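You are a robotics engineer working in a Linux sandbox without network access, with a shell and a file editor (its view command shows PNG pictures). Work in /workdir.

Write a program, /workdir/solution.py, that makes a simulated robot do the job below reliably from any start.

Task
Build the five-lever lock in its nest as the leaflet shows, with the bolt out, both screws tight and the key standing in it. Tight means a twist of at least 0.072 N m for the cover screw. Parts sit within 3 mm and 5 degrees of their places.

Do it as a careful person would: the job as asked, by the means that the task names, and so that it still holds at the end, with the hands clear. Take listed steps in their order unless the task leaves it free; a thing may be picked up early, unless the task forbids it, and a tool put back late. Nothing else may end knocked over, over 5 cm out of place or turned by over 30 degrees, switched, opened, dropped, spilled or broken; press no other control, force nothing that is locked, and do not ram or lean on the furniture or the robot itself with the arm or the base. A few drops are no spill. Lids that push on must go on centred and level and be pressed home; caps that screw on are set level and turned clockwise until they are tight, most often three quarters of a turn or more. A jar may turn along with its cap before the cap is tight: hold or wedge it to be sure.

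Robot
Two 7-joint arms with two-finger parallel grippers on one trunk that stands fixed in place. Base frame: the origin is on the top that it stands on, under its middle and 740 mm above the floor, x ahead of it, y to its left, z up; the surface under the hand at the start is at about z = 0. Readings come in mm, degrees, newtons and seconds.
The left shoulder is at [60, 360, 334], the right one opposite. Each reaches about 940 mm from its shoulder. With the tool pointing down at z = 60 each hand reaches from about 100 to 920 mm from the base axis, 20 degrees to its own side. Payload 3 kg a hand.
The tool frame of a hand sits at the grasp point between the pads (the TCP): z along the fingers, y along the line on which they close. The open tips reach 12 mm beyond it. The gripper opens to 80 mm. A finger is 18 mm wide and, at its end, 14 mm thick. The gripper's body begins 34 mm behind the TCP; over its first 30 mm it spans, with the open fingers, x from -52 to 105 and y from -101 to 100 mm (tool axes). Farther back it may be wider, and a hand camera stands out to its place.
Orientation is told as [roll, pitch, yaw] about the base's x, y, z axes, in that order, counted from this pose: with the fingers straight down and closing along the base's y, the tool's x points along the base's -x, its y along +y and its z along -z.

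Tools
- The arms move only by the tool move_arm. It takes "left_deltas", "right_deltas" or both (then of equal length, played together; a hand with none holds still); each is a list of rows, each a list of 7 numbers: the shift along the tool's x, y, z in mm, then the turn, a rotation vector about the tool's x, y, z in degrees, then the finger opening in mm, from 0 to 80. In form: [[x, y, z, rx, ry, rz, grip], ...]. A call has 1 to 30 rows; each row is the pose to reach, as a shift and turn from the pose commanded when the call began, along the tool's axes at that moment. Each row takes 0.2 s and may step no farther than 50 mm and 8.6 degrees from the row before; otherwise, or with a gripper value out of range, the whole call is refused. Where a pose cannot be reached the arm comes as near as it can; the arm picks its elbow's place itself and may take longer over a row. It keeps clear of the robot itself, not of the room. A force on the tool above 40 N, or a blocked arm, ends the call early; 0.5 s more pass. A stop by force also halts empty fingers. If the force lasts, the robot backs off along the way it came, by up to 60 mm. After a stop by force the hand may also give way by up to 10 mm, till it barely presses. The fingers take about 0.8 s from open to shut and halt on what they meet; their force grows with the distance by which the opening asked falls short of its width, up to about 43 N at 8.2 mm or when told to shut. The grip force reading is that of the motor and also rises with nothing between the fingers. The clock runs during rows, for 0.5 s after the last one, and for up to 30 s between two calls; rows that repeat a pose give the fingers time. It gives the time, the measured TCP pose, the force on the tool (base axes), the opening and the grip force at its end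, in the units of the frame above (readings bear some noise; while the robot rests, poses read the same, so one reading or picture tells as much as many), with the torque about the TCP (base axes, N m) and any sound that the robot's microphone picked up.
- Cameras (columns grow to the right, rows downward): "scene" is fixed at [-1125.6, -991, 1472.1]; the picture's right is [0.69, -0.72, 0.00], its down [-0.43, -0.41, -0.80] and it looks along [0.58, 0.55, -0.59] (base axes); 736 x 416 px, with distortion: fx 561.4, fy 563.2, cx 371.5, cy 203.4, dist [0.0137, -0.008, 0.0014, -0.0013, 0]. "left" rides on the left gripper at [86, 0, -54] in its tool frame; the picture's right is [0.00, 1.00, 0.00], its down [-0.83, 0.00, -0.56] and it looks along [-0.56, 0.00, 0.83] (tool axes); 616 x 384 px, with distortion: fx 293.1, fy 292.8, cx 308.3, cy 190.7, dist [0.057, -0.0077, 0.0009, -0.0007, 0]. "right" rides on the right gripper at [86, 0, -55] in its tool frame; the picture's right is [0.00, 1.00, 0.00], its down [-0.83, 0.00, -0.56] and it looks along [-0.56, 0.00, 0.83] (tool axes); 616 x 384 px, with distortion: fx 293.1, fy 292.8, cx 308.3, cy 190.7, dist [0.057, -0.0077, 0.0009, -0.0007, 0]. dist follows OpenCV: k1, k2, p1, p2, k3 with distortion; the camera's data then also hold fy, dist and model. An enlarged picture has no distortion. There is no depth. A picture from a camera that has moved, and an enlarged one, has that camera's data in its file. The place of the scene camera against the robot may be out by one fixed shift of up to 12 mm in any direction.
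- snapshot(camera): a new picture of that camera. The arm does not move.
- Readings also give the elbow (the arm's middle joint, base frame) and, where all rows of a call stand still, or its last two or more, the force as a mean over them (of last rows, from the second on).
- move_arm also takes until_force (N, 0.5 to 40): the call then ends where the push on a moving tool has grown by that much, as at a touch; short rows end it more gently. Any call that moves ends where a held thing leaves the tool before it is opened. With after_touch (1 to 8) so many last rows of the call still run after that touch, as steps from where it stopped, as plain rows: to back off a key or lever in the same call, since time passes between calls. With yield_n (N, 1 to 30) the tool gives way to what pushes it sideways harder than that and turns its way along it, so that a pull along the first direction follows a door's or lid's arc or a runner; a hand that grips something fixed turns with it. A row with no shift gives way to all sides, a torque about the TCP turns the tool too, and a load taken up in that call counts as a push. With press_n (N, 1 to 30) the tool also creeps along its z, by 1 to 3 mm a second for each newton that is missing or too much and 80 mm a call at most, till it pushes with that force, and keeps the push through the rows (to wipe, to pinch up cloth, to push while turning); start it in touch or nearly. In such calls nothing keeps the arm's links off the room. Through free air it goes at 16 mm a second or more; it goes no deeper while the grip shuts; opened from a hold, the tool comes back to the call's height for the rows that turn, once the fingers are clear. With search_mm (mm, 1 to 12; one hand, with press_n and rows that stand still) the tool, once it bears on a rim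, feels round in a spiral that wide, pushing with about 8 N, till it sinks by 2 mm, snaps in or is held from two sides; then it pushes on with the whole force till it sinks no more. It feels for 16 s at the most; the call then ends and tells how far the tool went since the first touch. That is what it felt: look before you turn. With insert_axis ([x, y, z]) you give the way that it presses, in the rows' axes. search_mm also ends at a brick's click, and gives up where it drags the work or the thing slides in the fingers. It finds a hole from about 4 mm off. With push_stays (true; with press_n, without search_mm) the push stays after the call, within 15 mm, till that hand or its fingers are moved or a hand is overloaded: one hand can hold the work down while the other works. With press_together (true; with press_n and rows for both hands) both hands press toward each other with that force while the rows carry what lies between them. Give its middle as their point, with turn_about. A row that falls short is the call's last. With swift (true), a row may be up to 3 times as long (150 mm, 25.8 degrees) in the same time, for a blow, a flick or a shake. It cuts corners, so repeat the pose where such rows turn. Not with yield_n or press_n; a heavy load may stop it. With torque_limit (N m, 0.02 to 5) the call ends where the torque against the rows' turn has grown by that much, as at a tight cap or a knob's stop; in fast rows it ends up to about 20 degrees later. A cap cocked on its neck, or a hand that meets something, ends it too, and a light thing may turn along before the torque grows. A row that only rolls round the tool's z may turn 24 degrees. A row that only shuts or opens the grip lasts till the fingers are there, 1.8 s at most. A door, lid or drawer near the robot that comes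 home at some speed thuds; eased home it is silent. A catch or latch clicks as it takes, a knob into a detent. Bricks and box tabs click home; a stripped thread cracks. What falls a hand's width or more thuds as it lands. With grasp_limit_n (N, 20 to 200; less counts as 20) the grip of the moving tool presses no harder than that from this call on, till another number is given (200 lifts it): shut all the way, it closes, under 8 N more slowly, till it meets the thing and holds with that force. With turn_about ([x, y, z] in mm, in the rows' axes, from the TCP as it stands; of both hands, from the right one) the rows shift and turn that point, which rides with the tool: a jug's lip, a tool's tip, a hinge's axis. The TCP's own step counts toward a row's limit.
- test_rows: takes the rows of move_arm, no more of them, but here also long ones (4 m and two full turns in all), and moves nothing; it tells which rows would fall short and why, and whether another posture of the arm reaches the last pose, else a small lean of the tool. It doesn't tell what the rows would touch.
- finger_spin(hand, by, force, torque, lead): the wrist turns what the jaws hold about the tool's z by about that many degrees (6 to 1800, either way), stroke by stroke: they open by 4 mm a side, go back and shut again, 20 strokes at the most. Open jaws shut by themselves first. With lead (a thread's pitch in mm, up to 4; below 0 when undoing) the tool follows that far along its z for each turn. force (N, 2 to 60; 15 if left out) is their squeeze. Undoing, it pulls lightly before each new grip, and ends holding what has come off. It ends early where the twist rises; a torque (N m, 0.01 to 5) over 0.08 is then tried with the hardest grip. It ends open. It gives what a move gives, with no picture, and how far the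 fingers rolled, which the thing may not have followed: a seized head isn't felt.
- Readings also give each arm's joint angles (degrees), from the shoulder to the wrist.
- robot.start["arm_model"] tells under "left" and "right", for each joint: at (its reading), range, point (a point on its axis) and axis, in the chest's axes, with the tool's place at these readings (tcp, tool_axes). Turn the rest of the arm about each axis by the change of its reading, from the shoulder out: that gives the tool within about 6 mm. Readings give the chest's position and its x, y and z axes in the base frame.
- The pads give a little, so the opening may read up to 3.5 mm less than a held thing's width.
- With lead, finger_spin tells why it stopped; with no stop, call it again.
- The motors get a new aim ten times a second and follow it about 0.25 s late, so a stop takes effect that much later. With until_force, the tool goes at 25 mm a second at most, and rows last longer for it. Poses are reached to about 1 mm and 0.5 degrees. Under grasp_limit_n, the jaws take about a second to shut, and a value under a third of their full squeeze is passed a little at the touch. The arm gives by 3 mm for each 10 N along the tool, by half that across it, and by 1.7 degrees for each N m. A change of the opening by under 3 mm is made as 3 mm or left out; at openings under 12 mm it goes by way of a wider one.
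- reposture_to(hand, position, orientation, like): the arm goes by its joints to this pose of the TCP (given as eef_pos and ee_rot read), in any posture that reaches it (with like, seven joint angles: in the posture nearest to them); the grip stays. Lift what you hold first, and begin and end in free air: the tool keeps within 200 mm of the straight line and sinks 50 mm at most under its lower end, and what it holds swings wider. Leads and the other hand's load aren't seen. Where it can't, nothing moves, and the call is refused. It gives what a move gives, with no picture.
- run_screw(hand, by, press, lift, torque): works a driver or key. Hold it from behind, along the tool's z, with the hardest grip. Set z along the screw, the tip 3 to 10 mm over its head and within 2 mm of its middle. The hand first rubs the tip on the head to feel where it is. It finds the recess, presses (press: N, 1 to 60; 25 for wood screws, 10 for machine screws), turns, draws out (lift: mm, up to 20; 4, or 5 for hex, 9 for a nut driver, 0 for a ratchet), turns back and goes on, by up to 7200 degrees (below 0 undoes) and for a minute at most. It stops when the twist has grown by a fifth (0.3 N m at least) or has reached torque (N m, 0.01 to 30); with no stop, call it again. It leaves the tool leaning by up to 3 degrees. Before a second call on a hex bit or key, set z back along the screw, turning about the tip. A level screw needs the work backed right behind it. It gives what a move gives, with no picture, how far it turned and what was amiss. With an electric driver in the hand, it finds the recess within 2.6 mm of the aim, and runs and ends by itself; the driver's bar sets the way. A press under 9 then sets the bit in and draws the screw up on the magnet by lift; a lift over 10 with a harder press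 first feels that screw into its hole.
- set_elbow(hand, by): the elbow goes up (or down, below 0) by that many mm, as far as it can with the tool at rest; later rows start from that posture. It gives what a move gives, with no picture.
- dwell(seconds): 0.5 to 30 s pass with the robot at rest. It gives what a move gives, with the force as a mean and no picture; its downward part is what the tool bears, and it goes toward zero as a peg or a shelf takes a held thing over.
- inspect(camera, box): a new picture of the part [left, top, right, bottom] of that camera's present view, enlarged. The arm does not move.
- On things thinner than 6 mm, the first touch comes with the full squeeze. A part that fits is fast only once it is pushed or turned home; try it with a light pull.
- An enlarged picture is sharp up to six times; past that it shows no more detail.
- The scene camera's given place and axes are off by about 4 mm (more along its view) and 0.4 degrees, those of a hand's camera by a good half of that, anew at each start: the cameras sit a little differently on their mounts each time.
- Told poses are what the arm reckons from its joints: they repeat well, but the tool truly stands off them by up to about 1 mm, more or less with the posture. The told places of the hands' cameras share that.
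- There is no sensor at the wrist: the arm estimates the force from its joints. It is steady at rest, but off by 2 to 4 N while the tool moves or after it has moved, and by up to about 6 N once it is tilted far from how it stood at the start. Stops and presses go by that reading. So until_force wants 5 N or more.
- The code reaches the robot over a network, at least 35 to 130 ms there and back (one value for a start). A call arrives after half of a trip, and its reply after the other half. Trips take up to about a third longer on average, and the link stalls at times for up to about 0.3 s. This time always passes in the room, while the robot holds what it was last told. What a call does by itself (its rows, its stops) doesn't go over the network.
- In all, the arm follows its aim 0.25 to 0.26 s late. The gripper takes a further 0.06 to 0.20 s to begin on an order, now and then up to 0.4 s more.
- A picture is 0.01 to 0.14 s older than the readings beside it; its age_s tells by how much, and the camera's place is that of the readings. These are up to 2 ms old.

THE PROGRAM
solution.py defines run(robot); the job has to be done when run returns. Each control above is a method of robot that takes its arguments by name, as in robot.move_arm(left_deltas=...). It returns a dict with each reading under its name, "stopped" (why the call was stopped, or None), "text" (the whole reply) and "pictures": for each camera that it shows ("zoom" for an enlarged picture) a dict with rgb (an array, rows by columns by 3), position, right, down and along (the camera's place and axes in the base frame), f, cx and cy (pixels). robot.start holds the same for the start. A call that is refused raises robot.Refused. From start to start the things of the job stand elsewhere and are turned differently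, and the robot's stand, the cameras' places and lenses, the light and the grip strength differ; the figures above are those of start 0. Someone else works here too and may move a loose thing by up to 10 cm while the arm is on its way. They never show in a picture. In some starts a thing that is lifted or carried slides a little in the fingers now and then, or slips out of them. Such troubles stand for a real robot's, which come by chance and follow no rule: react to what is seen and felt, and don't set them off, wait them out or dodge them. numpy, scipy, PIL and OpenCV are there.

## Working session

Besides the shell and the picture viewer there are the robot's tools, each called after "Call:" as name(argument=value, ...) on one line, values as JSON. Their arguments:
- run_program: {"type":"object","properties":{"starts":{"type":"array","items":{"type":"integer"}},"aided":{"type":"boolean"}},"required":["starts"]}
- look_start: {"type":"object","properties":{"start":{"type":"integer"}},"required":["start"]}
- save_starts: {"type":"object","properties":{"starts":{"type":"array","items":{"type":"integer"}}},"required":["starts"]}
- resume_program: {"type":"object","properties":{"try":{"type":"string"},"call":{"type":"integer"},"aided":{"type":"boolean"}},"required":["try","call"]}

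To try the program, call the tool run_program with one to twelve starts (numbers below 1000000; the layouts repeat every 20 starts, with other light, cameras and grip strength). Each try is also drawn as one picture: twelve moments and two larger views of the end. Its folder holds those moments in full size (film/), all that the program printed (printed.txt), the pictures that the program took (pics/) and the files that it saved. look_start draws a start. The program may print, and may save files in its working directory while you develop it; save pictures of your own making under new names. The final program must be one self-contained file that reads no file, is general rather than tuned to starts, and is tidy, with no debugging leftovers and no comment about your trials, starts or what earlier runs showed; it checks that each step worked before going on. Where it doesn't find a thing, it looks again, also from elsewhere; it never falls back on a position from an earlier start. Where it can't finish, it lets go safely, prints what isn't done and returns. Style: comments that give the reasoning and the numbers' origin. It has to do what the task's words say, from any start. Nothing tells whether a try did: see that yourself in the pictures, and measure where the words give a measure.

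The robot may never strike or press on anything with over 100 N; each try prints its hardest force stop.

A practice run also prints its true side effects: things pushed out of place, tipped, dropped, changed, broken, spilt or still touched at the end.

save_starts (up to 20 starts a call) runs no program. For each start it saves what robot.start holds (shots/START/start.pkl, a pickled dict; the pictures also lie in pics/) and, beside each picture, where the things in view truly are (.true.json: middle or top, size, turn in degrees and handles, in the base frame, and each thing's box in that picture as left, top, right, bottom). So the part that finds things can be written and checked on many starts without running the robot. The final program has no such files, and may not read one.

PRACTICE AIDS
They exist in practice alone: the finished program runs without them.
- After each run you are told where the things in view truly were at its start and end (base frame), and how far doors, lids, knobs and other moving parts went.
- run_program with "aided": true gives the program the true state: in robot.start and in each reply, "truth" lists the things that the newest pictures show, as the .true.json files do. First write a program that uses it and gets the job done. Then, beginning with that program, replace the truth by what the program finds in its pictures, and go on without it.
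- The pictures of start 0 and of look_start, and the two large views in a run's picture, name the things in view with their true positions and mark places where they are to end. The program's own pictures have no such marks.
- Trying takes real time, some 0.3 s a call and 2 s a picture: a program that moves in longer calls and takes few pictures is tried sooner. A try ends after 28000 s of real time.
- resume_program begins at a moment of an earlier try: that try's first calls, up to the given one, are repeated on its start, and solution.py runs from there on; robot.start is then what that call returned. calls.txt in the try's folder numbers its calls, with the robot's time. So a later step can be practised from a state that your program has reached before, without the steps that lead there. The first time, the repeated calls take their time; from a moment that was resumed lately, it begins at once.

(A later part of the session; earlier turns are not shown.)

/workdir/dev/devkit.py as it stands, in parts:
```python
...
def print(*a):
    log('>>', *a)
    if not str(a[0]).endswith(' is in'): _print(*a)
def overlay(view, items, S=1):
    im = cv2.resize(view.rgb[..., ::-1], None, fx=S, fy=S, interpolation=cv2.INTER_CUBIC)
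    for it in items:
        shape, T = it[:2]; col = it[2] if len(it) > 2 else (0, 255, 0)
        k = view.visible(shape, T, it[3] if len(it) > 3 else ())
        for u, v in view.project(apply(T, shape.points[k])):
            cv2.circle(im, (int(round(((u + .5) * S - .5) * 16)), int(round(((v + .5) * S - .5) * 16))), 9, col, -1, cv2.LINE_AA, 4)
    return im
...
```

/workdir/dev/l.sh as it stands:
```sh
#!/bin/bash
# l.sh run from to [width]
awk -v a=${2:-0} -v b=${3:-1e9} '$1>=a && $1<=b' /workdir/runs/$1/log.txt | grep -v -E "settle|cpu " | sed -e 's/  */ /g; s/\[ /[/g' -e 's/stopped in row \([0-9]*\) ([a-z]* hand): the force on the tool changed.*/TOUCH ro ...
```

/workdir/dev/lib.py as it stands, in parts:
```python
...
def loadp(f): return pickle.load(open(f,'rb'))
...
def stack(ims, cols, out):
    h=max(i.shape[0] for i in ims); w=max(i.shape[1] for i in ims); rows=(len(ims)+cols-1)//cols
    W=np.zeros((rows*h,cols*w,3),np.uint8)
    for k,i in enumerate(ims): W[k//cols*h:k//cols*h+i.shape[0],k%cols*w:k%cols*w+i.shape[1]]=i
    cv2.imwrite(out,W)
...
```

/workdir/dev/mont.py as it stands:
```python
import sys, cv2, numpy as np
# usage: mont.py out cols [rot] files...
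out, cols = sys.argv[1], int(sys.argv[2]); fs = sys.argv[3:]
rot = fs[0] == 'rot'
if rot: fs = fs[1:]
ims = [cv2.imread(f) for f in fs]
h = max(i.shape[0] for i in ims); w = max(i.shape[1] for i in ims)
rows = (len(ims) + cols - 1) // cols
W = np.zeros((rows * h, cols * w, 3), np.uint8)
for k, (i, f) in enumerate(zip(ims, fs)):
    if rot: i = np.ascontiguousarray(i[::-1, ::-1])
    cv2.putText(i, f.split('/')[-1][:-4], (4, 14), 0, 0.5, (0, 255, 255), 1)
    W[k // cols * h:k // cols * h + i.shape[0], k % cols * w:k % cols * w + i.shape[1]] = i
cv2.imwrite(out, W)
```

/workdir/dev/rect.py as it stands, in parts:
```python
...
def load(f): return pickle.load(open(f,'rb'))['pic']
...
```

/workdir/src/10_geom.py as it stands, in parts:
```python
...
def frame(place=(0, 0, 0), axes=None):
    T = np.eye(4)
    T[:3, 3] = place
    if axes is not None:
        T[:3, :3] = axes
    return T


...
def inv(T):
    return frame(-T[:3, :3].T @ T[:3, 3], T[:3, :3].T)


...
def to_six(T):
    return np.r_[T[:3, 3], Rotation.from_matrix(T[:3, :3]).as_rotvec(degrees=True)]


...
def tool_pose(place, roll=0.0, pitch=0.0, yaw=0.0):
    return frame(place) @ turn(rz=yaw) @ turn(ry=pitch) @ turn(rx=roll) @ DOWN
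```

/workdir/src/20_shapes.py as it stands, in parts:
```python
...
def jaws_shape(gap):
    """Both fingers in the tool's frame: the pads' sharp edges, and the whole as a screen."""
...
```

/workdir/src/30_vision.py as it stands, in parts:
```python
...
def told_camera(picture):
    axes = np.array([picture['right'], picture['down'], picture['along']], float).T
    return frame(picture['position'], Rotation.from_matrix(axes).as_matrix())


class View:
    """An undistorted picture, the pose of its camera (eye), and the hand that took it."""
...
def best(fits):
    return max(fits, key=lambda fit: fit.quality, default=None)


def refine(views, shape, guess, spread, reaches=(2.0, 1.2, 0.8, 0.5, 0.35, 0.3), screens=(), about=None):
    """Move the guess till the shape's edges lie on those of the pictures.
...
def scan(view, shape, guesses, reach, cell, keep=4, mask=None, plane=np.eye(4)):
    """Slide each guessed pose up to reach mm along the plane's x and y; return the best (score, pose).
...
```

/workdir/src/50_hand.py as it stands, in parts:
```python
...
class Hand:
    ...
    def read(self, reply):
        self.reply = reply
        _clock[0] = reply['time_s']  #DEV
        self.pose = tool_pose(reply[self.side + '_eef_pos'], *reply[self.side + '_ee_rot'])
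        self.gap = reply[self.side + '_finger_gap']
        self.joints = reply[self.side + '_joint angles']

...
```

```bash
cd /workdir; dev/l.sh 040_start2 60 900 170| grep -v -E "elbow|  -> |^[0-9.]* -> " | grep -v -E " -> (right|left) " | cut -c1-170
```

```text
 70.9 014_red_lever q 0.99 [332.29 242.04 12.97 0.11 -0.07 2.15] score 0.77
 72.0 015_red_lever_stereo q 0.98 [332.31 241.98 13. 0.09 -0.05 2.17] flat
 78.0 grip short -0.3 off [-0.4 -0.38 -0.02] right [286.2 240.6 25.9] miss [-0.95 -0.01 -0.68] F [-1.0, 2.2, 3.6] gap 22.8 36.0 q [54 44 18 105 -57 38 -68] []
 86.0 016_red_lever_held q 0.90 [314.31 12.79 38.34 -1.51 -0.25 -87.18] change [1.33 -0.09 -0.13 -0.73 1.04 -0.76] slid q 0.90 [1.29 -0.02 -0.62 -0.49 1.13 -0.98]
 86.0 017_case q 0.82 [301.88 47.93 0.47 -0.02 0.1 -89.96] change [0.28 -1.08 -0.05 0.09 0.02 -0.02]
 90.7 seat lowered off [0.44 0.44 0.65] None
 93.2 018_case q 0.85 [302.7 47.92 0.63 -0.01 -0.05 -89.97] change [0.01 0.81 0.16 0.11 -0.09 -0.01]
 93.2 019_red_lever_placed q 0.57 [314.13 13.58 14.93 0.74 -0.37 -88.58] off [0.35 -0.58 0.27 0.69 0.27 -0.11]
 93.2 >> the red lever is in
 93.2 ===== green lever t 93.2
 93.2 plan green lever left hold (-47, 0, 1) pitch 20 yaw -3 -> -88 cost 4.3 room 6.6 1.0
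 101.5 ! right [301.6 -678.9 432.6] miss [1.6 1.1 2.6] F [1.2, 0.2, 2.6] gap 80.0 0.0 q [-9 -36 -34 132 -20 80 16] []
 106.5 020_green_lever q 0.94 [333.6 413. 11.45 0.21 0.24 -2.96] score 0.70
 107.7 021_green_lever_stereo q 0.97 [333.71 413.11 11.16 0.32 -0.41 -2.96] flat
 113.8 grip short -0.1 off [-0.47 0.7 -0.02] left [286. 416.2 23.7] miss [1.52 0.59 0.06] F [3.1, 1.0, 0.5] gap 22.9 35.8 q [2 10 -13 170 -9 19 -6] []
 114.7 >> the green lever slipped out of the fingers
 121.8 023_green_lever q 0.99 [332.43 415.53 11.87 -0.16 -0.95 -1.7 ] score 0.82
 124.1 024_green_lever_stereo q 0.98 [332.29 415.56 11.58 0.11 -0.04 -1.7 ] flat
 124.1 plan green lever left hold (-47, 0, 1) pitch 20 yaw -2 -> -88 cost 4.8 room 7.3 1.0
 129.2 025_green_lever q 0.94 [331.86 415.41 11.64 0.12 0.22 -1.69] score 0.72
 130.3 026_green_lever_stereo q 0.96 [331.94 415.5 11.36 0.31 -0.28 -1.71] flat
 137.2 grip short 1.0 off [-0.11 -0.25 -1.15] left [284.2 416.6 25.2] miss [1.53 0.05 0.71] F [3.5, 0.6, 0.0] gap 22.8 36.5 q [2 9 -14 170 -8 20 -6] []
 144.3 027_green_lever_held q 0.94 [315.69 13.88 38.63 -0.31 0.07 -89.04] change [-0.5 0.85 0. 0.85 -0.01 0.29] slid q 0.96 [-0.52 0.98 -0.34 0.75 0.23 0.65]
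 144.3 028_case q 0.81 [303.94 47.5 -0.72 -0.19 -0.13 -90.08] change [0.42 1.25 -1.35 -0.07 -0.16 -0.11]
 151.9 seat lowered off [0.36 -0.14 -0.71] None
 154.2 029_case q 0.83 [304.02 47.39 -0.83 -0.24 -0.16 -90.06] change [0.12 0.08 -0.11 -0.01 -0.05 0.01]
 154.2 030_green_lever_placed q 0.86 [316.03 14.05 15.98 0.86 -0.39 -88.9 ] off [-0.6 0.05 0.37 0.86 0.54 -0.35]
 154.2 >> the green lever is in
 154.2 ===== white lever t 154.2
 154.2 plan white lever left hold (-47, 0, 1) pitch 20 yaw 1 -> -89 cost 2.4 room 7.0 1.1
 159.4 031_white_lever q 0.96 [333.23 186.79 11.43 0.21 0.05 1.03] score 0.68
 160.7 032_white_lever_stereo q 0.96 [333.18 186.95 11.64 0.19 0.01 1.03] flat
 166.4 grip short -0.6 off [-0.72 -0.25 0.37] left [285.5 185.8 24.1] miss [1.3 -0.2 -0.26] F [2.1, 0.2, 2.6] gap 22.9 35.4 q [26 13 9 162 25 23 12] []
 173.2 033_white_lever_held q 0.94 [318.37 13.65 38.28 -0.1 -0.12 -88.15] change [-0.59 1.08 0.24 -0.13 0.15 -0.17] slid q 0.94 [-0.59 1.08 0.24 -0.13 0.15 -0.17]
 173.2 034_case q 0.81 [304.16 47.44 -0.88 -0.29 -0.15 -90.05] change [-0.06 0.14 -0.06 -0.04 -0.02 0.01]
 178.3 seat lowered off [0.51 0.61 0.35] None
 180.6 035_case q 0.82 [304.12 47.12 -0.88 -0.25 -0.15 -90.05] change [0.32 -0.04 0.01 0.02 0.03 0. ]
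 180.6 036_white_lever_placed q 0.88 [316.18 13.63 18.76 0.78 -0.46 -87.01] off [-0.43 0.07 0.9 0.88 0.45 1.54]
 180.6 >> the white lever is in
 180.6 ===== blue lever t 180.6
 180.6 plan blue lever left hold (-47, 0, 1) pitch 30 yaw -1 -> -89 cost 3.0 room 8.6 1.1
 185.7 037_blue_lever q 0.97 [332.86 357.13 11.35 0.48 -0.4 -0.98] score 0.75
 186.8 038_blue_lever_stereo q 0.97 [332.85 357.04 11.36 0.09 -0.24 -1.01] flat
 192.5 grip short 0.9 off [-0.1 -0.25 -1.07] left [285.8 357.6 25.6] miss [1.33 -0.31 0.4 ] F [3.9, 1.8, 0.0] gap 22.8 35.4 q [12 12 -9 164 4 34 -3] []
 199.4 039_blue_lever_held q 0.93 [316.43 13.26 38.22 -0.2 -0.29 -90.05] change [-0.74 1.12 0.57 0.66 0.06 1.35] slid q 0.93 [-0.74 1.12 0.57 0.66 0.06 1.35]
 199.4 040_case q 0.79 [303.99 47.77 -1.06 -0.36 -0.21 -90.07] change [-0.65 -0.13 -0.18 -0.03 -0.11 -0.03]
 204.3 seat lowered off [0.34 -0.32 0.4 ] None
 206.6 041_case q 0.82 [304.22 47.67 -1.13 -0.32 -0.13 -90.05] change [0.1 0.23 -0.08 -0.03 0.08 0.03]
 206.6 042_blue_lever_placed q 0.89 [315.96 14.62 20.32 1.33 0.01 -88.31] off [-0.86 -0.26 0.41 0.98 1.13 0.24]
 206.6 >> the blue lever is in
 206.6 ===== black lever t 206.6
 206.6 plan black lever left hold (-47, 0, 1) pitch 30 yaw 3 -> -89 cost 3.0 room 7.0 1.1
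 211.7 043_black_lever q 0.97 [332.87 301.64 11.21 0.28 -0.02 3.04] score 0.75
 212.8 044_black_lever_stereo q 0.96 [332.86 301.6 11.41 0.06 0.01 3.04] flat
 218.0 grip short -0.0 off [-0.86 -0.22 -0.6 ] left [286.3 298.9 25.1] miss [1.05 -0.16 -0.03] F [1.0, 1.6, 0.4] gap 22.8 36.0 q [17 12 -4 163 15 34 1] []
 225.2 045_black_lever_held q 0.88 [316.04 13.2 37.71 0.15 0.67 -90.17] change [-0.68 1.09 0.01 0.83 0.74 1.3 ] slid q 0.89 [-0.69 1.14 1.08 0.83 -0.21 1.41]
 225.2 046_case q 0.79 [303.9 47.65 -0.96 -0.35 -0.19 -90.06] change [0.03 -0.32 0.18 0.01 -0.06 -0.01]
 230.0 seat lowered off [0.4 -0.49 0.65] None
 232.3 047_case q 0.83 [304. 47.52 -1.04 -0.29 -0.11 -90.04] change [0.12 0.09 -0.08 -0.01 0.09 0.02]
 232.3 048_black_lever_placed q 0.92 [315.89 13.67 22.48 0.59 -0.14 -88.44] off [-0.05 -0.13 0.19 0.59 0.53 0.1 ]
 232.3 >> the black lever is in
 232.3 ===== curtain t 232.3
 232.3 plan curtain left hold (0, 0, 12.5) pitch 20 yaw -97 -> 0 cost 3.0 room 0.5 5.2
 236.4 049_curtain q 0.97 [220. 96.52 -1.46 0.02 0.02 172.76] score 0.64
 236.4 >> the curtain needs another grasp
 245.6 051_curtain q 1.00 [220.5 98.65 -1.98 -0.28 0.4 172.92] score 0.75
 248.1 052_curtain_stereo q 0.97 [220.31 98.7 -2.55 0.06 -0. 172.82] flat
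 248.1 plan curtain left hold (0, -1.95, 12.5) pitch 20 yaw -7 -> -30 cost 1.8 room 5.1 8.0
 255.6 053_curtain q 1.00 [220.37 98.75 -2.12 -0.24 -0.04 172.84] score 0.69
 256.8 054_curtain_stereo q 0.98 [220.24 98.68 -0.79 -0.22 0.13 173.07] flat
 262.4 grip short -0.3 off [-0.68 0.2 0.14] left [222.5 100.6 19.7] miss [0.61 0.12 -0.42] F [2.1, 1.2, 1.0] gap 18.4 35.7 q [36 16 18 160 27 21 20] []
 267.7 055_curtain_held q 0.95 [159.52 89.86 5.82 -0.96 0.69 149.96] change [-0.26 0.98 0.03 0.4 -0.73 -0.22] slid q 0.96 [-0.24 0.98 0.94 0.66 -0.4 -0.12]
 273.7 plan curtain left hold (0, 0, 12.5) pitch 20 yaw -120 -> 0 cost 1.3 room 6.8 5.2
 280.6 056_curtain q 0.78 [158.18 86.56 -2.05 -0.15 -0.18 150.27] score 0.50
 281.8 057_curtain_stereo q 0.84 [158.64 86.81 -1.27 -0.05 -0.07 150.09] flat
 287.6 grip short 0.4 off [0.89 0.33 -0.01] left [158.6 86.1 19.9] miss [0.7 0.56 -0.66] F [1.9, 0.9, 0.0] gap 13.7 36.0 q [51 16 17 160 -50 27 -3] []
 297.8 058_curtain_held q 0.94 [285.15 48.15 37.79 0.45 -0.45 -89.81] change [-0.19 1.13 0.01 -0.23 -0.51 -0.43] slid q 0.95 [-0.22 1.15 0.58 -0.3 0.1 -0.49]
 297.8 059_case q 0.86 [303.93 49.52 -1.18 0.06 -0.06 -90.01] change [-2. -0.07 -0.13 0.19 0.25 0.03]
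 303.6 ! left [285.3 47. 33.3] miss [0.86 0.2 3.06] F [3.0, 0.2, 0.8] gap 13.7 36.0 q [37 19 13 147 23 30 28] ["TOUCH row 4
 303.6 seat lowered off [-0.11 -0.38 2.34] TOUCH row 4
 304.9 ! left [285.3 47.2 32.8] miss [0. 0.2 2.84] F [2.4, 0.1, 1.4] gap 13.7 36.1 q [37 19 13 147 23 30 27] ["TOUCH row 3
 304.9 seat lowered off [-0.11 -0.18 1.84] TOUCH row 3
 309.9 ! left [285.5 48. 30.6] miss [0.2 0.8 -2.2] F [0.0, 0.0, 2.1] gap 13.7 36.2 q [36 20 13 147 24 29 27] ['the left tool went since the first touch: [-0.3, 0.9, 0.0]'
 309.9 felt left [285.5 48. 30.6] miss [0. 0. 0.] F [0.0, 0.0, 2.1] gap 13.7 36.2 q [36 20 13 147 24 29 27] ['the left tool went since the first touch: [-0.3, 0.9, 0.0]',
 309.9 seat felt off [0.09 0.62 -0.36] stopped in row 3 (left hand): it sank and bears again, or is held from
 312.6 060_case q 0.84 [303.78 49.77 -1.02 0.2 -0.08 -89.97] change [-0.24 -0.15 0.16 0.1 0.08 0.04]
 312.6 061_curtain_placed q 0.97 [284.86 48.93 9.94 0.35 -0.27 -90.12] off [-0.19 0.11 0.03 0.22 -0.03 -0.15]
 312.6 >> the curtain is in
 312.6 ===== cover t 312.6
 312.6 plan cover left hold (1, -23, 9) pitch 20 yaw -131 -> -180 cost 0.5 room 5.7 7.3
 312.6 test left  row 7 (row 7: the arm would meet the other arm; short by 4.0 mm and 2.0 degrees)
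 312.6 plan cover left hold (1, -23, 9) pitch 10 yaw -131 -> -180 cost 0.8 room 5.7 7.4
 320.5 062_cover q 0.95 [296.55 -150.31 -1.22 -0.21 0.18 -41.54] score 0.54
 321.9 063_cover_stereo q 0.95 [296.48 -150.28 -1.04 -0.09 0.11 -41.52] flat
 327.6 grip short 0.3 off [0.56 0.71 -0.12] left [282.3 -168.9 16.2] miss [0.89 -0.07 -0.17] F [1.1, 3.9, 2.9] gap 16.8 37.2 q [58 38 10 115 -28 35 -41] []
 332.2 064_cover_held q 0.83 [303.75 49.25 38.94 0.4 -0.07 -89.14] change [-0.1 1.16 0.06 -0.38 0.14 -0.45] slid q 0.83 [-0.09 1.17 0.07 -0.38 0.14 -0.45]
 332.2 065_case q 0.23 [301.39 44.25 -0.9 0.22 -0.09 -90.03] change [5.51 -2.39 0.13 0.02 0. -0.05]
 336.1 ! left [280.1 50. 48.9] miss [-0.3 0.15 3.86] F [1.7, -0.7, -1.2] gap 16.8 36.2 q [43 14 4 154 -65 10 -69] ["TOUCH row 4
 336.1 seat lowered off [-0.3 0.15 2.73] TOUCH row 4
 337.3 ! left [280.1 50.2 48.6] miss [0. 0.2 3.43] F [3.3, -0.4, 0.2] gap 16.8 36.0 q [43 14 4 154 -66 10 -69] ["TOUCH row 3
 337.3 seat lowered off [-0.3 0.35 2.43] TOUCH row 3
 346.4 ! left [277.3 46.3 45.8] miss [-2.8 -3.9 -2.8] F [-0.2, 4.2, 3.3] gap 16.8 36.1 q [44 15 4 154 -67 11 -66] ['the left tool went since the first touch: [-2.9, -3.8,
 346.4 felt left [277.3 46.3 45.8] miss [0. 0. 0.] F [-0.2, 4.2, 3.3] gap 16.8 36.1 q [44 15 4 154 -67 11 -66] ['the left tool went since the first touch: [-2.9, -3.8, -2
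 346.4 seat felt off [-3.1 -3.55 -0.37] stopped in row 3 (left hand): it sank and bears again, or is held from
 350.9 066_case q 0.52 [302.31 47.73 -1.05 0.2 -0.14 -90.04] change [2.04 -1.47 -0.02 0.03 -0.04 -0.07]
 350.9 067_cover_placed q 0.91 [301.94 48.12 28.96 -0.06 -0. -89.99] off [-0.41 -0.26 0.01 -0.25 -0.08 0.06]
 350.9 >> the cover is in
 350.9 ===== screw 1 t 350.9
 350.9 plan screw 1 right hold (0, 0, 1.5) pitch 50 yaw -94 -> 90 cost 2.9 room 2.0 2.3
 363.9 068_screw_1 q 0.79 [274.28 -405.38 4.19 62.68 57.3 -79.02] score 0.45
 365.3 069_screw_1_stereo q 0.74 [274.31 -405.35 3.98 63.11 57.39 -79.3 ] flat
 371.1 grip short -0.3 off [0.1 -0.03 0.63] right [273.9 -409.4 14.6] miss [0.02 0.55 -0.23] F [2.7, 0.8, 4.9] gap 8.1 22.7 q [-34 20 -2 162 61 50 -2] []
 381.0 ! right [368.1 -97.3 63. ] miss [17.86 -52.45 0.39] F [-0.1, 0.3, 1.4] gap 0.0 27.6 q [25 15 6 159 -36 -7 9] ['stopped in row 16 (right hand): the held thing left 
 381.0 >> the screw 1 slipped out of the fingers
 390.1 spots 0.16(379,-103)
 390.1 071_screw_1 q 0.65 [379.7 -103.78 6.94 -43.33 70.3 60.48] score 0.25
 392.0 072_screw_1_stereo q 0.62 [379.79 -103.89 3.47 -45.17 67.36 56.72] flat
 392.0 plan screw 1 left hold (0, 0, 1.5) pitch 50 yaw -112 -> -120 cost 3.3 room 1.0 2.4
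 415.8 073_screw_1 q 0.78 [380.74 -103.61 2.49 -45.24 67.63 56.21] score 0.37
 417.1 074_screw_1_stereo q 0.78 [380.53 -103.64 2.98 -45.15 67.38 56.67] flat
 423.9 grip short 0.7 off [0.85 0.45 -0.04] left [380.5 -104.9 14.6] miss [0.3 -0.1 0. ] F [1.8, 1.8, 5.8] gap 7.9 21.9 q [53 54 16 89 -46 86 -21] []
 427.9 075_screw_1_held q 0.84 [343.37 -116.16 9.54 -41.03 69.76 50.69] change [-0.38 1.09 0.93 -0.17 -0.31 -0.71] slid q 0.84 [-0.38 1.09 0.93 -0.17 -0.31 -0.71]
 437.0 plan screw 1 left hold (0, 0, 1.5) pitch 50 yaw -120 -> -120 cost 3.0 room 1.3 2.4
 443.6 076_screw_1 q 0.73 [342.41 -115.68 2.64 -39.9 69.99 50.21] score 0.41
 445.0 077_screw_1_stereo q 0.77 [342.35 -115.75 3.06 -39.85 69.57 50.04] flat
 450.6 grip short 0.9 off [0.85 0.21 -0.38] left [341.8 -117.1 14.9] miss [0.31 0.11 -0.9 ] F [2.4, 0.9, 4.4] gap 7.9 26.0 q [66 50 5 95 -40 78 -25] []
 453.4 078_screw_1_held q 0.84 [342.76 -116.48 9.59 -40.85 70.2 50.38] change [-1.25 1.18 0.67 -0.12 -0.88 -0.51] slid q 0.84 [-1.25 1.18 0.67 -0.12 -0.88 -0.51]
 459.9 plan screw 1 left hold (0, 0, 1.5) pitch -30 yaw -120 -> -120 cost 7.4 room 0.6 0.3
 467.1 079_screw_1 q 0.78 [340.74 -117.99 4.37 -40.8 71.79 49.2 ] score 0.45
 468.6 080_screw_1_stereo q 0.87 [340.93 -117.74 4.86 -39.84 69.5 50.09] flat
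 475.0 grip short -0.6 off [0.45 0.27 0.42] left [342.2 -116.1 15.5] miss [0.91 0.31 -1.45] F [-0.1, 1.5, 0.3] gap 7.9 26.4 q [31 38 26 125 55 15 -122] []
 483.2 081_screw_1_held q 0.82 [334.9 1.99 49.49 -0.58 0.09 60.03] change [0.51 1.07 0. -0.2 0.04 -0.02] slid q 0.87 [0.61 1.18 2.96 -0.15 6.57 0.05]
 483.2 082_case q 0.52 [304.14 51.35 -0.87 -0.06 -0.17 -90.05] change [-3.62 1.83 0.17 -0.14 -0.19 -0.01]
 489.9 ! left [329.2 -4.1 47.5] miss [0.49 0.38 2.03] F [2.2, -0.6, 3.2] gap 7.9 26.6 q [92 34 -26 125 -27 57 -32] ["TOUCH row 4
 489.9 seat lowered off [0.28 -0.05 3.25] TOUCH row 4
 491.2 ! left [329.2 -4.2 47.5] miss [0. -0.1 3.25] F [2.0, -0.4, 3.0] gap 7.9 26.0 q [92 34 -26 125 -27 57 -32] ["TOUCH row 4
 491.2 seat lowered off [0.28 -0.15 3.25] TOUCH row 4
 508.2 felt left [330.2 -6.6 47.4] miss [0. 0. 0.] F [3.9, 2.3, 11.0] gap 7.9 26.7 q [89 34 -23 124 -28 58 -31] ['the left tool went since the first touch: [1.0, -2.5, -0
 508.2 seat felt off [1.28 -2.55 3.15] None
 525.0 felt left [329.7 -4.6 47.2] miss [0. 0. 0.] F [-1.1, 3.4, 12.1] gap 7.9 26.0 q [86 33 -20 125 -30 58 -30] ['the left tool went since the first touch: [-0.5, 1.9, -
 525.0 seat felt off [0.78 -0.55 2.95] None
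 525.9 083_screw_1_held q 0.90 [336.48 4.8 48.22 0.12 -1.21 60.08] change [-0.02 0.12 -0. -0.15 1.62 0.04] slid q 0.83 [0.02 0.06 2.41 -0.33 5.81 0.04]
 525.9 084_case q 0.68 [304.35 50.91 -0.87 0.13 -0.23 -90.05] change [0.44 0.21 0. 0.16 0.09 0.01]
 531.7 ! left [328.7 -4.1 47.7] miss [0.32 -0.56 1.6 ] F [2.5, 1.8, 3.0] gap 7.9 26.4 q [86 32 -20 126 -30 57 -30] ["TOUCH row 4
 531.7 seat lowered off [-0.28 0.32 3.16] TOUCH row 4
 533.1 ! left [328.7 -4.3 47.7] miss [0. -0.2 3.16] F [3.0, 1.8, 3.1] gap 7.9 26.3 q [86 32 -20 126 -30 57 -30] ["TOUCH row 5
 533.1 seat lowered off [-0.28 0.12 3.16] TOUCH row 5
 550.3 ! left [328.6 -7.4 47.3] miss [-0.1 -3.1 -0.4] F [3.9, 0.9, 9.3] gap 7.9 26.2 q [83 32 -18 126 -32 57 -29] ['the left tool went since the first touch: [-0.4, -3.0,
 550.3 felt left [328.6 -7.4 47.3] miss [0. 0. 0.] F [3.9, 0.9, 9.3] gap 7.9 26.2 q [83 32 -18 126 -32 57 -29] ['the left tool went since the first touch: [-0.4, -3.0, -0
 550.3 seat felt off [-0.38 -2.98 2.76] None
 567.2 ! left [331.3 -6.8 47.4] miss [2.7 0.6 0.1] F [-0.1, 5.7, 13.1] gap 7.9 26.6 q [80 32 -15 124 -31 59 -28] ['the left tool went since the first touch: [2.8, 0.7, 0.
 567.2 felt left [331.3 -6.8 47.4] miss [0. 0. 0.] F [-0.1, 5.7, 13.1] gap 7.9 26.6 q [80 32 -15 124 -31 59 -28] ['the left tool went since the first touch: [2.8, 0.7, 0.
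 567.2 seat felt off [2.32 -2.38 2.86] None
 568.2 085_screw_1_held q 0.94 [337.9 2.42 48.55 -0.2 -0.79 61.15] change [-0.06 0.05 -0. -0.12 0.81 0.02] slid q 0.86 [0. -0.05 3.67 -0.06 5.82 -0. ]
 568.2 086_case q 0.68 [304.25 51.11 -0.91 0.14 -0.15 -90.15] change [-0.19 -0.1 -0.05 -0.05 0.05 -0.11]
 571.6 ! left [329. -4.8 48.9] miss [-0. -0.48 4.49] F [3.1, -0.2, 3.4] gap 7.9 26.1 q [80 31 -15 126 -32 58 -28] ["TOUCH row 3
 571.6 seat lowered off [-0. -0.48 4.34] TOUCH row 3
 572.8 ! left [329. -4.8 48.9] miss [0. -0. 4.34] F [3.0, -0.2, 4.0] gap 7.9 26.5 q [80 31 -15 126 -32 58 -28] ["TOUCH row 3
 572.8 seat lowered off [-0. -0.48 4.34] TOUCH row 3
 589.9 ! left [332. -3. 47.5] miss [3. 1.8 -1.4] F [-0.2, 4.0, 10.5] gap 7.9 25.9 q [78 31 -13 125 -33 59 -28] ['the left tool went since the first touch: [3.0, 1.7, -1.3
 589.9 felt left [332. -3. 47.5] miss [0. 0. 0.] F [-0.2, 4.0, 10.5] gap 7.9 25.9 q [78 31 -13 125 -33 59 -28] ['the left tool went since the first touch: [3.0, 1.7, -1.3
 589.9 seat felt off [3. 1.32 2.94] None
 606.7 ! left [332. -5.9 47.5] miss [0. -2.9 0. ] F [4.1, -0.9, 8.8] gap 7.9 26.1 q [76 31 -11 125 -35 58 -27] ['the left tool went since the first touch: [-0.2, -3.0, 0.
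 606.7 felt left [332. -5.9 47.5] miss [0. 0. 0.] F [4.1, -0.9, 8.8] gap 7.9 26.1 q [76 31 -11 125 -35 58 -27] ['the left tool went since the first touch: [-0.2, -3.0, 0.
 606.7 seat felt off [3. -1.58 2.94] None
 610.3 087_case q 0.85 [304.27 48.07 -0.84 0.14 -0.16 -90.03] change [3.03 0.03 0.07 0.01 -0. 0.13]
 610.3 088_screw_1_placed q 0.46 [335.12 0.57 36.53 0.29 -0.22 -90.08] off [0.49 -0.02 -0.14 0.14 0.06 -0.05]
 610.3 >> the screw 1 does not look seated
 616.4 spots 
 616.4 090_screw_1 q 0.00 [327.57 -7.37 4.2 -17.48 179.14 0.04] score 0.39
 616.4 091_screw_1 q 0.00 [327.57 -7.38 4.2 119.68 134.44 -0.03] score 0.37
 616.4 092_screw_1 q 0.00 [327.47 -7.36 4.2 136.84 116.93 0. ] score 0.40
 616.4 spots 
 616.4 094_screw_1 q 0.00 [327.54 -7.31 4.2 136.71 117.07 0.05] score 0.38
 616.4 095_screw_1 q 0.00 [327.54 -7.32 4.2 136.69 117.06 -0.02] score 0.40
 616.4 096_screw_1 q 0.00 [327.53 -7.32 4.2 -136.71 -117.07 0.05] score 0.39
 625.6 spots 
 625.6 098_screw_1 q 0.00 [321.77 5.58 4.2 -28.03 177.76 -0. ] score 0.27
 625.6 099_screw_1 q 0.00 [321.77 5.58 4.2 -145.52 105.88 -0.05] score 0.27
 625.6 100_screw_1 q 0.00 [321.77 5.58 4.2 -173.27 -48.74 -0.07] score 0.28
 634.0 spots 
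 634.0 102_screw_1 q 0.21 [358.15 121.8 4.16 -138.95 -114.03 -0.06] score 0.32
 634.0 103_screw_1 q 0.20 [358.15 121.77 4.07 -134.37 -119.4 -0.23] score 0.31
 634.0 104_screw_1 q 0.25 [358.16 121.76 4.11 -10.59 -179.54 -0.37] score 0.31
 641.7 spots 
 641.7 106_screw_1 q 0.35 [272.48 -241.73 15.23 -82.11 42.32 103.31] score 0.28
 641.7 107_screw_1 q 0.29 [274.16 -236.74 15.14 179.14 -0.49 -4.79] score 0.24
 641.7 108_screw_1 q 0.25 [274.22 -236.7 14.48 164.06 -67.71 -4.81] score 0.24
 649.1 spots 
 649.1 110_screw_1 q 0.36 [249.16 29.01 14.96 -70.74 52.73 86.87] score 0.34
 649.1 111_screw_1 q 0.33 [246.42 33.17 26.61 -69.99 49.63 93.65] score 0.32
 649.1 112_screw_1 q 0.54 [241.2 74.92 42.44 59.13 57.94 -75.73] score 0.34
 652.8 113_screw_1_stereo q 0.31 [243.37 72.82 32.82 61.07 58.72 -76.75] flat
 662.6 spots 
 666.7 spots 
 666.7 116_screw_1 q 0.46 [245.28 -349.61 26.15 -131.65 -121.6 1.54] score 0.33
 666.7 117_screw_1 q 0.47 [243.11 -349.6 37.56 -131.87 -121.52 0.63] score 0.32
 666.7 118_screw_1 q 0.47 [243.2 -349.64 36.66 -14.19 -178.62 -0.5 ] score 0.33
 677.7 spots 
 677.7 120_screw_1 q 0.45 [351.45 447.4 38.3 -129.04 119.46 5.86] score 0.27
 677.7 121_screw_1 q 0.42 [351.41 447.44 38.02 -169.12 44.04 1.6 ] score 0.27
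 677.7 122_screw_1 q 0.42 [351.3 447. 37.86 -162.45 70.33 2.07] score 0.26
 685.0 spots 
 685.0 124_screw_1 q 0.38 [271.67 452.85 3.79 -17.13 -178.46 -0.44] score 0.27
 685.0 125_screw_1 q 0.41 [271.74 452.95 3.38 -18.24 -177.46 -0.64] score 0.26
 685.0 126_screw_1 q 0.39 [264.01 448.64 36.69 -27.37 176.89 3.98] score 0.25
 685.0 >> the screw 1 was not found
 685.0 >> the screw 1 could not be put in
 685.0 >> not done: screw 1, screw 2, key
```

```bash
cd /workdir; for s in 0 1 2 5; do head -24 runs/040_start$s/calls.txt | cut -c1-110 | grep inspect | tr '\n' ';'; echo; done; ls runs/040_start1/pics | grep zoom.png | head -12 | tr '\n' ' '; cat runs/040_start1/pics/009_zoom.json
```

```text
4 4.1 s inspect;6 7.0 s inspect;8 8.7 s inspect;9 8.8 s inspect;11 11.5 s inspect;12 11.6 s inspect;13 11.8 s inspect;14 12.0 s inspect;15 12.1 s inspect;16 12.2 s inspect;17 12.3 s inspect;18 12.4 s inspect;19 12.6 s inspect;20 12.7 s inspect;21 14.3 s inspect;22 18.8 s inspect;23 19.0 s inspect;24 23.4 s inspect;
4 4.7 s inspect;6 7.5 s inspect;8 9.4 s inspect;9 9.5 s inspect;11 11.4 s inspect;12 11.5 s inspect;15 15.7 s inspect;16 15.8 s inspect;17 16.0 s inspect;18 16.1 s inspect;19 16.2 s inspect;20 16.2 s inspect;21 16.3 s inspect;22 16.4 s inspect;23 16.5 s inspect;24 16.6 s inspect;
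4 4.3 s inspect;6 5.3 s inspect;8 6.9 s inspect;9 7.0 s inspect;11 8.7 s inspect;12 8.8 s inspect;13 9.0 s inspect;14 9.0 s inspect;15 9.1 s inspect;16 9.2 s inspect;17 9.2 s inspect;18 9.3 s inspect;19 9.4 s inspect;20 9.4 s inspect;21 10.9 s inspect;22 15.3 s inspect;23 15.4 s inspect;24 19.9 s inspect;
4 4.8 s inspect;6 6.6 s inspect;8 8.5 s inspect;9 8.6 s inspect;11 10.6 s inspect;12 10.7 s inspect;14 12.6 s inspect;15 12.7 s inspect;17 14.6 s inspect;18 14.8 s inspect;19 14.9 s inspect;20 15.1 s inspect;21 15.2 s inspect;22 15.4 s inspect;23 15.5 s inspect;24 15.6 s inspect;
004_zoom.png 007_zoom.png 009_zoom.png 010_zoom.png 012_zoom.png 013_zoom.png 017_zoom.png 018_zoom.png 019_zoom.png 020_zoom.png 021_zoom.png 022_zoom.png {"position": [324.3, 110.8, 494.6], "right": [-0.0012, 1.0, -0.0023], "down": [1.0, 0.0013, 0.0045], "along": [0.0045, -0.0023, -1.0], "f": 893.4, "cx": 724.2, "cy": -132.9, "age_s": 0.073}
```

```bash
cd /workdir; cat > dev/c1.py <<'E'
exec(open('dev/lib.py').read())
def calviews(run):
    """pairs of pad pictures of a run: (side, [pictures], told_mount, gap)"""
    fs=sorted(glob.glob(f'runs/{run}/pics/0[0-2]*_zoom.json'))
    P=[]
    for f in fs:
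        j=json.load(open(f))
        if j['f']>700 and j['cy']<0 and j['position'][2]>400 and len(P)<8:
            j['rgb']=cv2.imread(f[:-4]+'png')[...,::-1].copy(); j['file']=f; P.append(j)
    return P
if __name__=='__main__':
  for run in ['039_start4','040_start0','040_start1','040_start2','040_start5']:
    P=calviews(run); print(run,[(p['file'][-13:-10],p['position'],round(p['cx'])) for p in P])
E
python3 dev/c1.py; python3 dev/mont.py /tmp/m.png 2 runs/040_start1/pics/0{09,10,12,13}_zoom.png runs/040_start2/pics/0{09,10}_zoom.png runs/040_start0/pics/0{12,13}_zoom.png
```

```text
039_start4 [('009', [324.5, 110.3, 494.9], 725), ('010', [324.5, 110.3, 494.8], -100), ('013', [324.4, -219.8, 493.0], 724), ('014', [323.6, -220.2, 493.0], -105), ('027', [323.8, -220.1, 492.8], 202)]
040_start0 [('009', [324.0, 109.7, 494.1], 723), ('010', [324.0, 109.8, 494.1], -105), ('012', [323.9, -221.3, 492.6], 716), ('013', [323.9, -221.2, 492.6], -113)]
040_start1 [('009', [324.3, 110.8, 494.6], 724), ('010', [324.3, 110.8, 494.6], -105), ('012', [315.0, 110.3, 456.6], 724), ('013', [315.0, 110.2, 457.1], -105), ('017', [322.6, -221.2, 492.3], 718), ('018', [322.6, -221.2, 492.3], -108)]
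040_start2 [('009', [325.0, 109.4, 494.5], 722), ('010', [324.8, 109.5, 494.3], -103), ('012', [324.9, -220.6, 493.3], 717), ('013', [324.9, -220.6, 493.3], -112)]
040_start5 [('009', [325.0, 109.8, 494.3], 722), ('010', [325.0, 109.9, 494.8], -103), ('012', [324.2, -219.0, 493.5], 727), ('013', [324.2, -219.0, 493.5], -102), ('016', [313.0, -218.8, 454.4], 727), ('017', [313.0, -218.9, 454.3], -102)]
```

View /tmp/m.png

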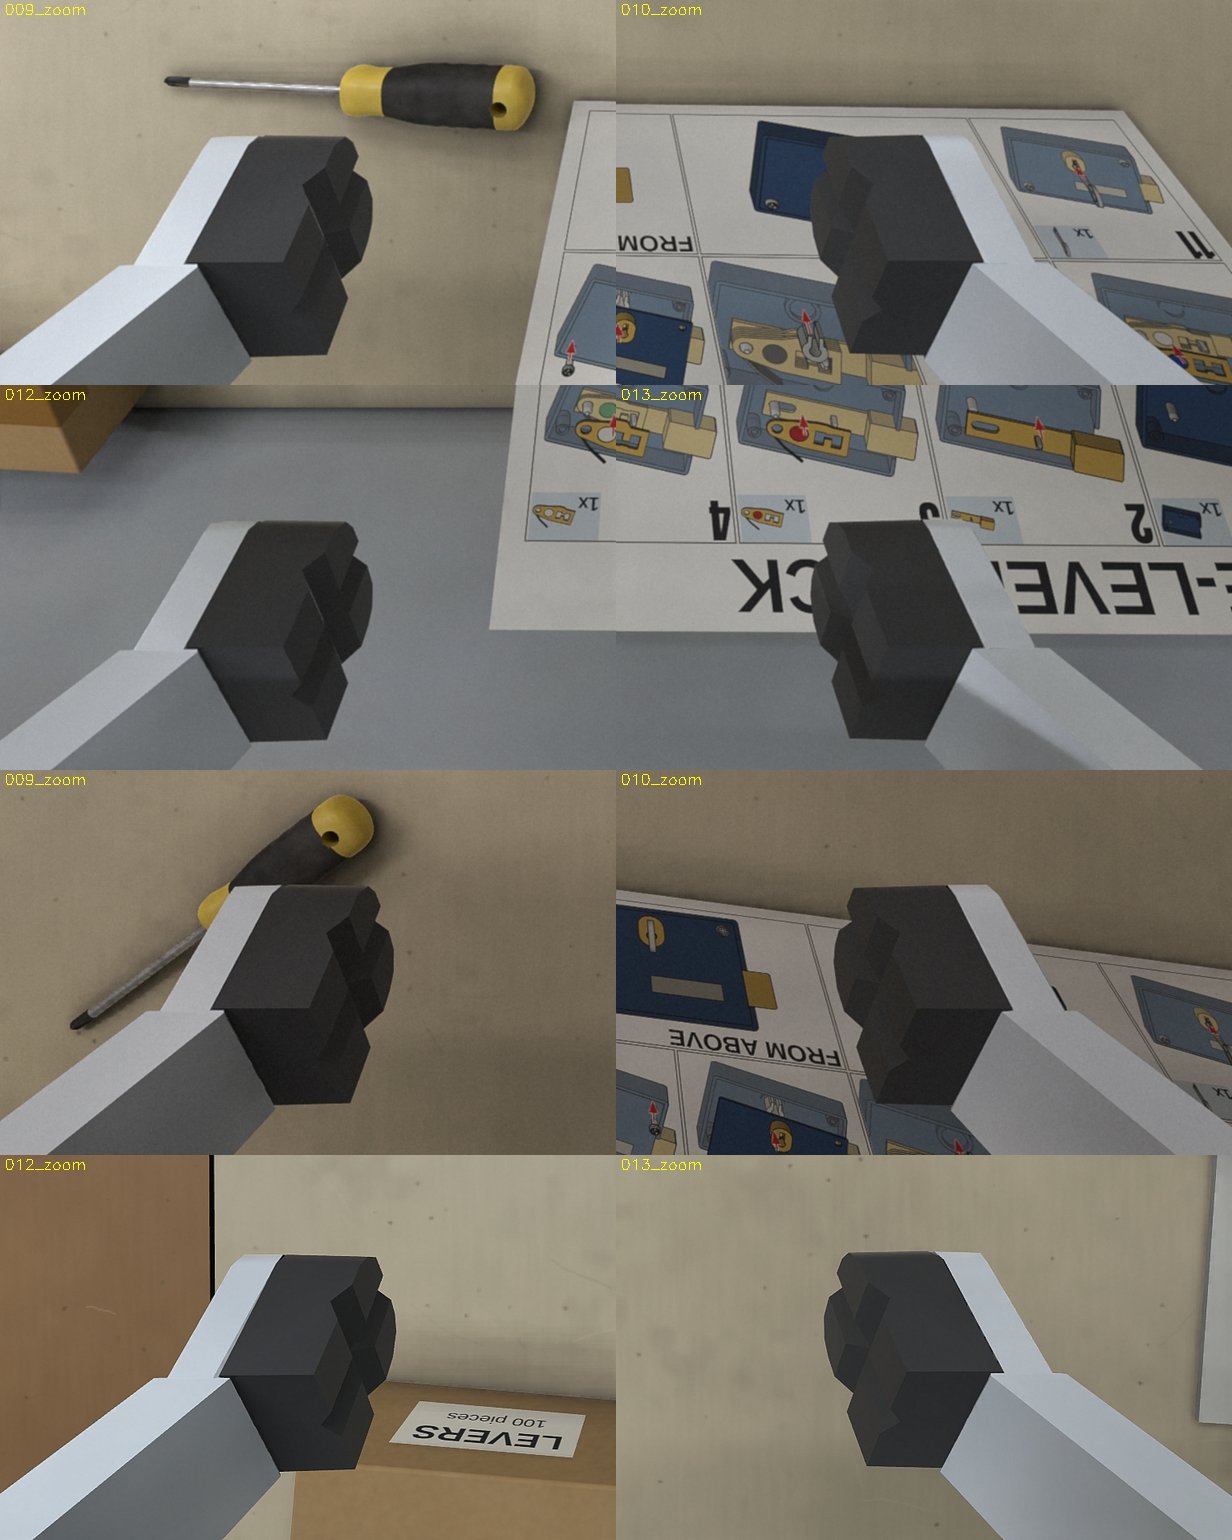

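```bash
cd /workdir; cat > dev/c2.py <<'E'
exec(open('dev/c1.py').read().split("if __name__")[0])
def mount_of(run,side):
    j=json.load(open(f'runs/{run}/pics/000_{side}.json'))
    s=int(run.split('start')[1]); st=loadp(f'shots/{s}/start.pkl')
    pose=tool_pose(st[side+'_eef_pos'],*st[side+'_ee_rot'])
    return inv(pose)@told_camera(st['pictures'][side])
ims=[]
for run in ['039_start4','040_start0','040_start1','040_start2','040_start5']:
    P=[p for p in calviews(run) if abs(p['cx']-308)>300]
    for a,b in zip(P[::2],P[1::2]):
        side='left' if a['position'][1]>0 else 'right'
        M=mount_of(run,side)
        views=[View(p,M,types.SimpleNamespace(gap=80.),np.eye(4)) for p in (a,b)]
        pads=copy.copy(jaws_shape(80.)); pads.solids=[]
        for v in views: v.screens=[]
        out=[]
        for v in views:
            pk=scan(v,pads,[np.eye(4)],8,0.3,1,plane=M)
            T=pk[0][1]
            f1=refine([v],pads,T,(3,3,3,.25,.25,.25),(2.5,1.5,1.0,.6,.4,.3,.2),about=frame(M[:3,3]))
            f2=refine(views,pads,T,(3,3,3,.25,.25,.25),(2.5,1.5,1.0,.6,.4,.3,.2),about=frame(M[:3,3]))
            print(run,side,'scan %.2f'%pk[0][0],to_six(T)[:3],'single',to_six(f1.pose),'%.2f'%f1.quality,'both',to_six(f2.pose),'%.2f'%f2.quality)
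            out.append(f2)
        f=best(out)
        if f.quality<0.9: ims+= [overlay(v,[(pads,f.pose)],1) for v in views]
stack(ims[:8],2,'/tmp/m.png')
E
export OPENBLAS_NUM_THREADS=1; python3 dev/c2.py
```

```text
039_start4 left scan 0.42 [-1.24 -0.   -0.84] single [-1.77 -0.25 -0.58 -0.05  0.05 -0.01] 1.00 both [-1.88 -0.27 -0.75 -0.27  0.07  0.13] 1.00
039_start4 left scan 0.41 [-1.74 -0.3  -1.18] single [-2.12 -0.17 -0.85 -0.05  0.03 -0.01] 0.99 both [-1.88 -0.27 -0.75 -0.27  0.07  0.13] 1.00
039_start4 right scan 0.42 [-0.25 -2.4  -0.16] single [ 0.49 -1.96 -0.75 -0.    0.01  0.04] 1.00 both [ 0.57 -1.88 -0.91 -0.11  0.04  0.09] 1.00
039_start4 right scan 0.40 [-0.49 -1.2  -0.34] single [ 0.52 -1.87 -1.    0.    0.04  0.03] 1.00 both [ 0.57 -1.88 -0.91 -0.1   0.04  0.1 ] 1.00
040_start0 left scan 0.43 [-1.24 -0.6  -0.84] single [ 0.    0.33 -1.62 -0.02 -0.01 -0.03] 1.00 both [-0.14  0.23 -1.51  0.02 -0.03 -0.03] 0.98
040_start0 left scan 0.38 [-1.24  0.9  -0.84] single [-0.21  0.28 -1.45 -0.   -0.04 -0.03] 0.97 both [-0.14  0.24 -1.51  0.02 -0.03 -0.02] 0.98
040_start0 right scan 0.34 [1.49 1.5  1.01] single [-1.77 -0.76  3.32  0.04  0.02  0.02] 0.99 both [ 1.81  1.61  0.88 -0.   -0.07  0.02] 0.63
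040_start0 right scan 0.32 [ 1.74 -3.    1.18] single [-1.47 -0.9   3.5   0.01  0.05  0.03] 1.00 both [ 1.76 -3.28  0.94  0.28 -0.02 -0.21] 0.58
040_start1 left scan 0.41 [-1.98 -1.5  -1.35] single [-3.99 -2.93 -0.03  0.01  0.07 -0.01] 1.00 both [-1.96 -1.57 -1.27  0.03  0.   -0.09] 0.55
040_start1 left scan 0.37 [-1.73 -4.5  -1.18] single [-4.52 -3.    0.44 -0.01 -0.   -0.02] 1.00 both [-1.66 -4.72 -1.43  0.11  0.01 -0.01] 0.60
040_start1 left scan 0.36 [-1.98 -1.5  -1.35] single [-4.05 -2.97  0.01  0.01  0.03 -0.  ] 0.96 both [-1.8  -1.45 -1.41 -0.01  0.01 -0.06] 0.50
040_start1 left scan 0.29 [-1.98 -4.5  -1.35] single [-4.63 -2.94  0.49  0.01 -0.02 -0.02] 0.89 both [-1.91 -4.55 -1.42  0.21 -0.03 -0.13] 0.48
040_start1 right scan 0.43 [ 0.  -1.8 -0. ] single [ 1.2  -0.76 -0.72 -0.02  0.05  0.04] 0.99 both [ 1.36 -0.63 -0.88 -0.07  0.1   0.07] 0.97
040_start1 right scan 0.36 [-0.25  0.3  -0.17] single [ 0.45 -0.03 -0.46 -0.01 -0.04  0.01] 0.96 both [ 1.37 -0.61 -0.88 -0.06  0.1   0.1 ] 0.97
040_start2 left scan 0.38 [-0.   0.9  0. ] single [-1.55 -0.17  1.01 -0.02  0.06 -0.02] 1.00 both [-0.16  0.78 -0.01 -0.08  0.01 -0.  ] 0.67
040_start2 left scan 0.37 [-0.24 -1.8  -0.17] single [-2.36 -0.49  1.34 -0.02 -0.02 -0.02] 1.00 both [-0.49 -1.66  0.26 -0.04  0.12  0.01] 0.73
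040_start2 right scan 0.42 [0.25 0.   0.17] single [ 1.14  0.78 -0.56  0.01  0.11  0.03] 1.00 both [ 1.43  0.94 -0.65  0.07  0.2  -0.06] 0.99
040_start2 right scan 0.42 [0.24 1.8  0.17] single [ 1.49  0.93 -0.59 -0.    0.12  0.02] 1.00 both [ 1.43  0.94 -0.66  0.08  0.2  -0.04] 0.99
040_start5 left scan 0.43 [-0.99  1.2  -0.67] single [-1.17  1.02 -0.61  0.    0.11 -0.02] 1.00 both [-1.3   0.93 -0.47  0.07  0.1  -0.02] 1.00
040_start5 left scan 0.42 [-0.99  0.6  -0.67] single [-1.56  1.09 -0.28  0.01  0.03 -0.05] 1.00 both [-1.3   0.93 -0.47  0.07  0.1  -0.02] 1.00
040_start5 right scan 0.34 [-0.  -3.3 -0. ] single [ 3.94 -0.34 -2.76 -0.02 -0.03  0.04] 1.00 both [ 0.77 -2.77 -0.81 -0.08  0.02  0.04] 0.47
040_start5 right scan 0.32 [-0.5   3.   -0.33] single [ 4.09 -0.18 -2.95  0.01  0.03  0.03] 1.00 both [ 0.6   2.23 -0.96 -0.03  0.02 -0.  ] 0.58
040_start5 right scan 0.30 [-0.25 -3.6  -0.17] single [ 3.95 -0.36 -2.76 -0.03 -0.03  0.03] 0.99 both [ 0.79 -2.8  -0.84 -0.09 -0.01  0.03] 0.52
040_start5 right scan 0.27 [-0.5   3.   -0.33] single [ 3.7   0.09 -2.76  0.03 -0.05  0.02] 0.94 both [ 0.56  2.22 -0.77 -0.01 -0.02  0.01] 0.63
```

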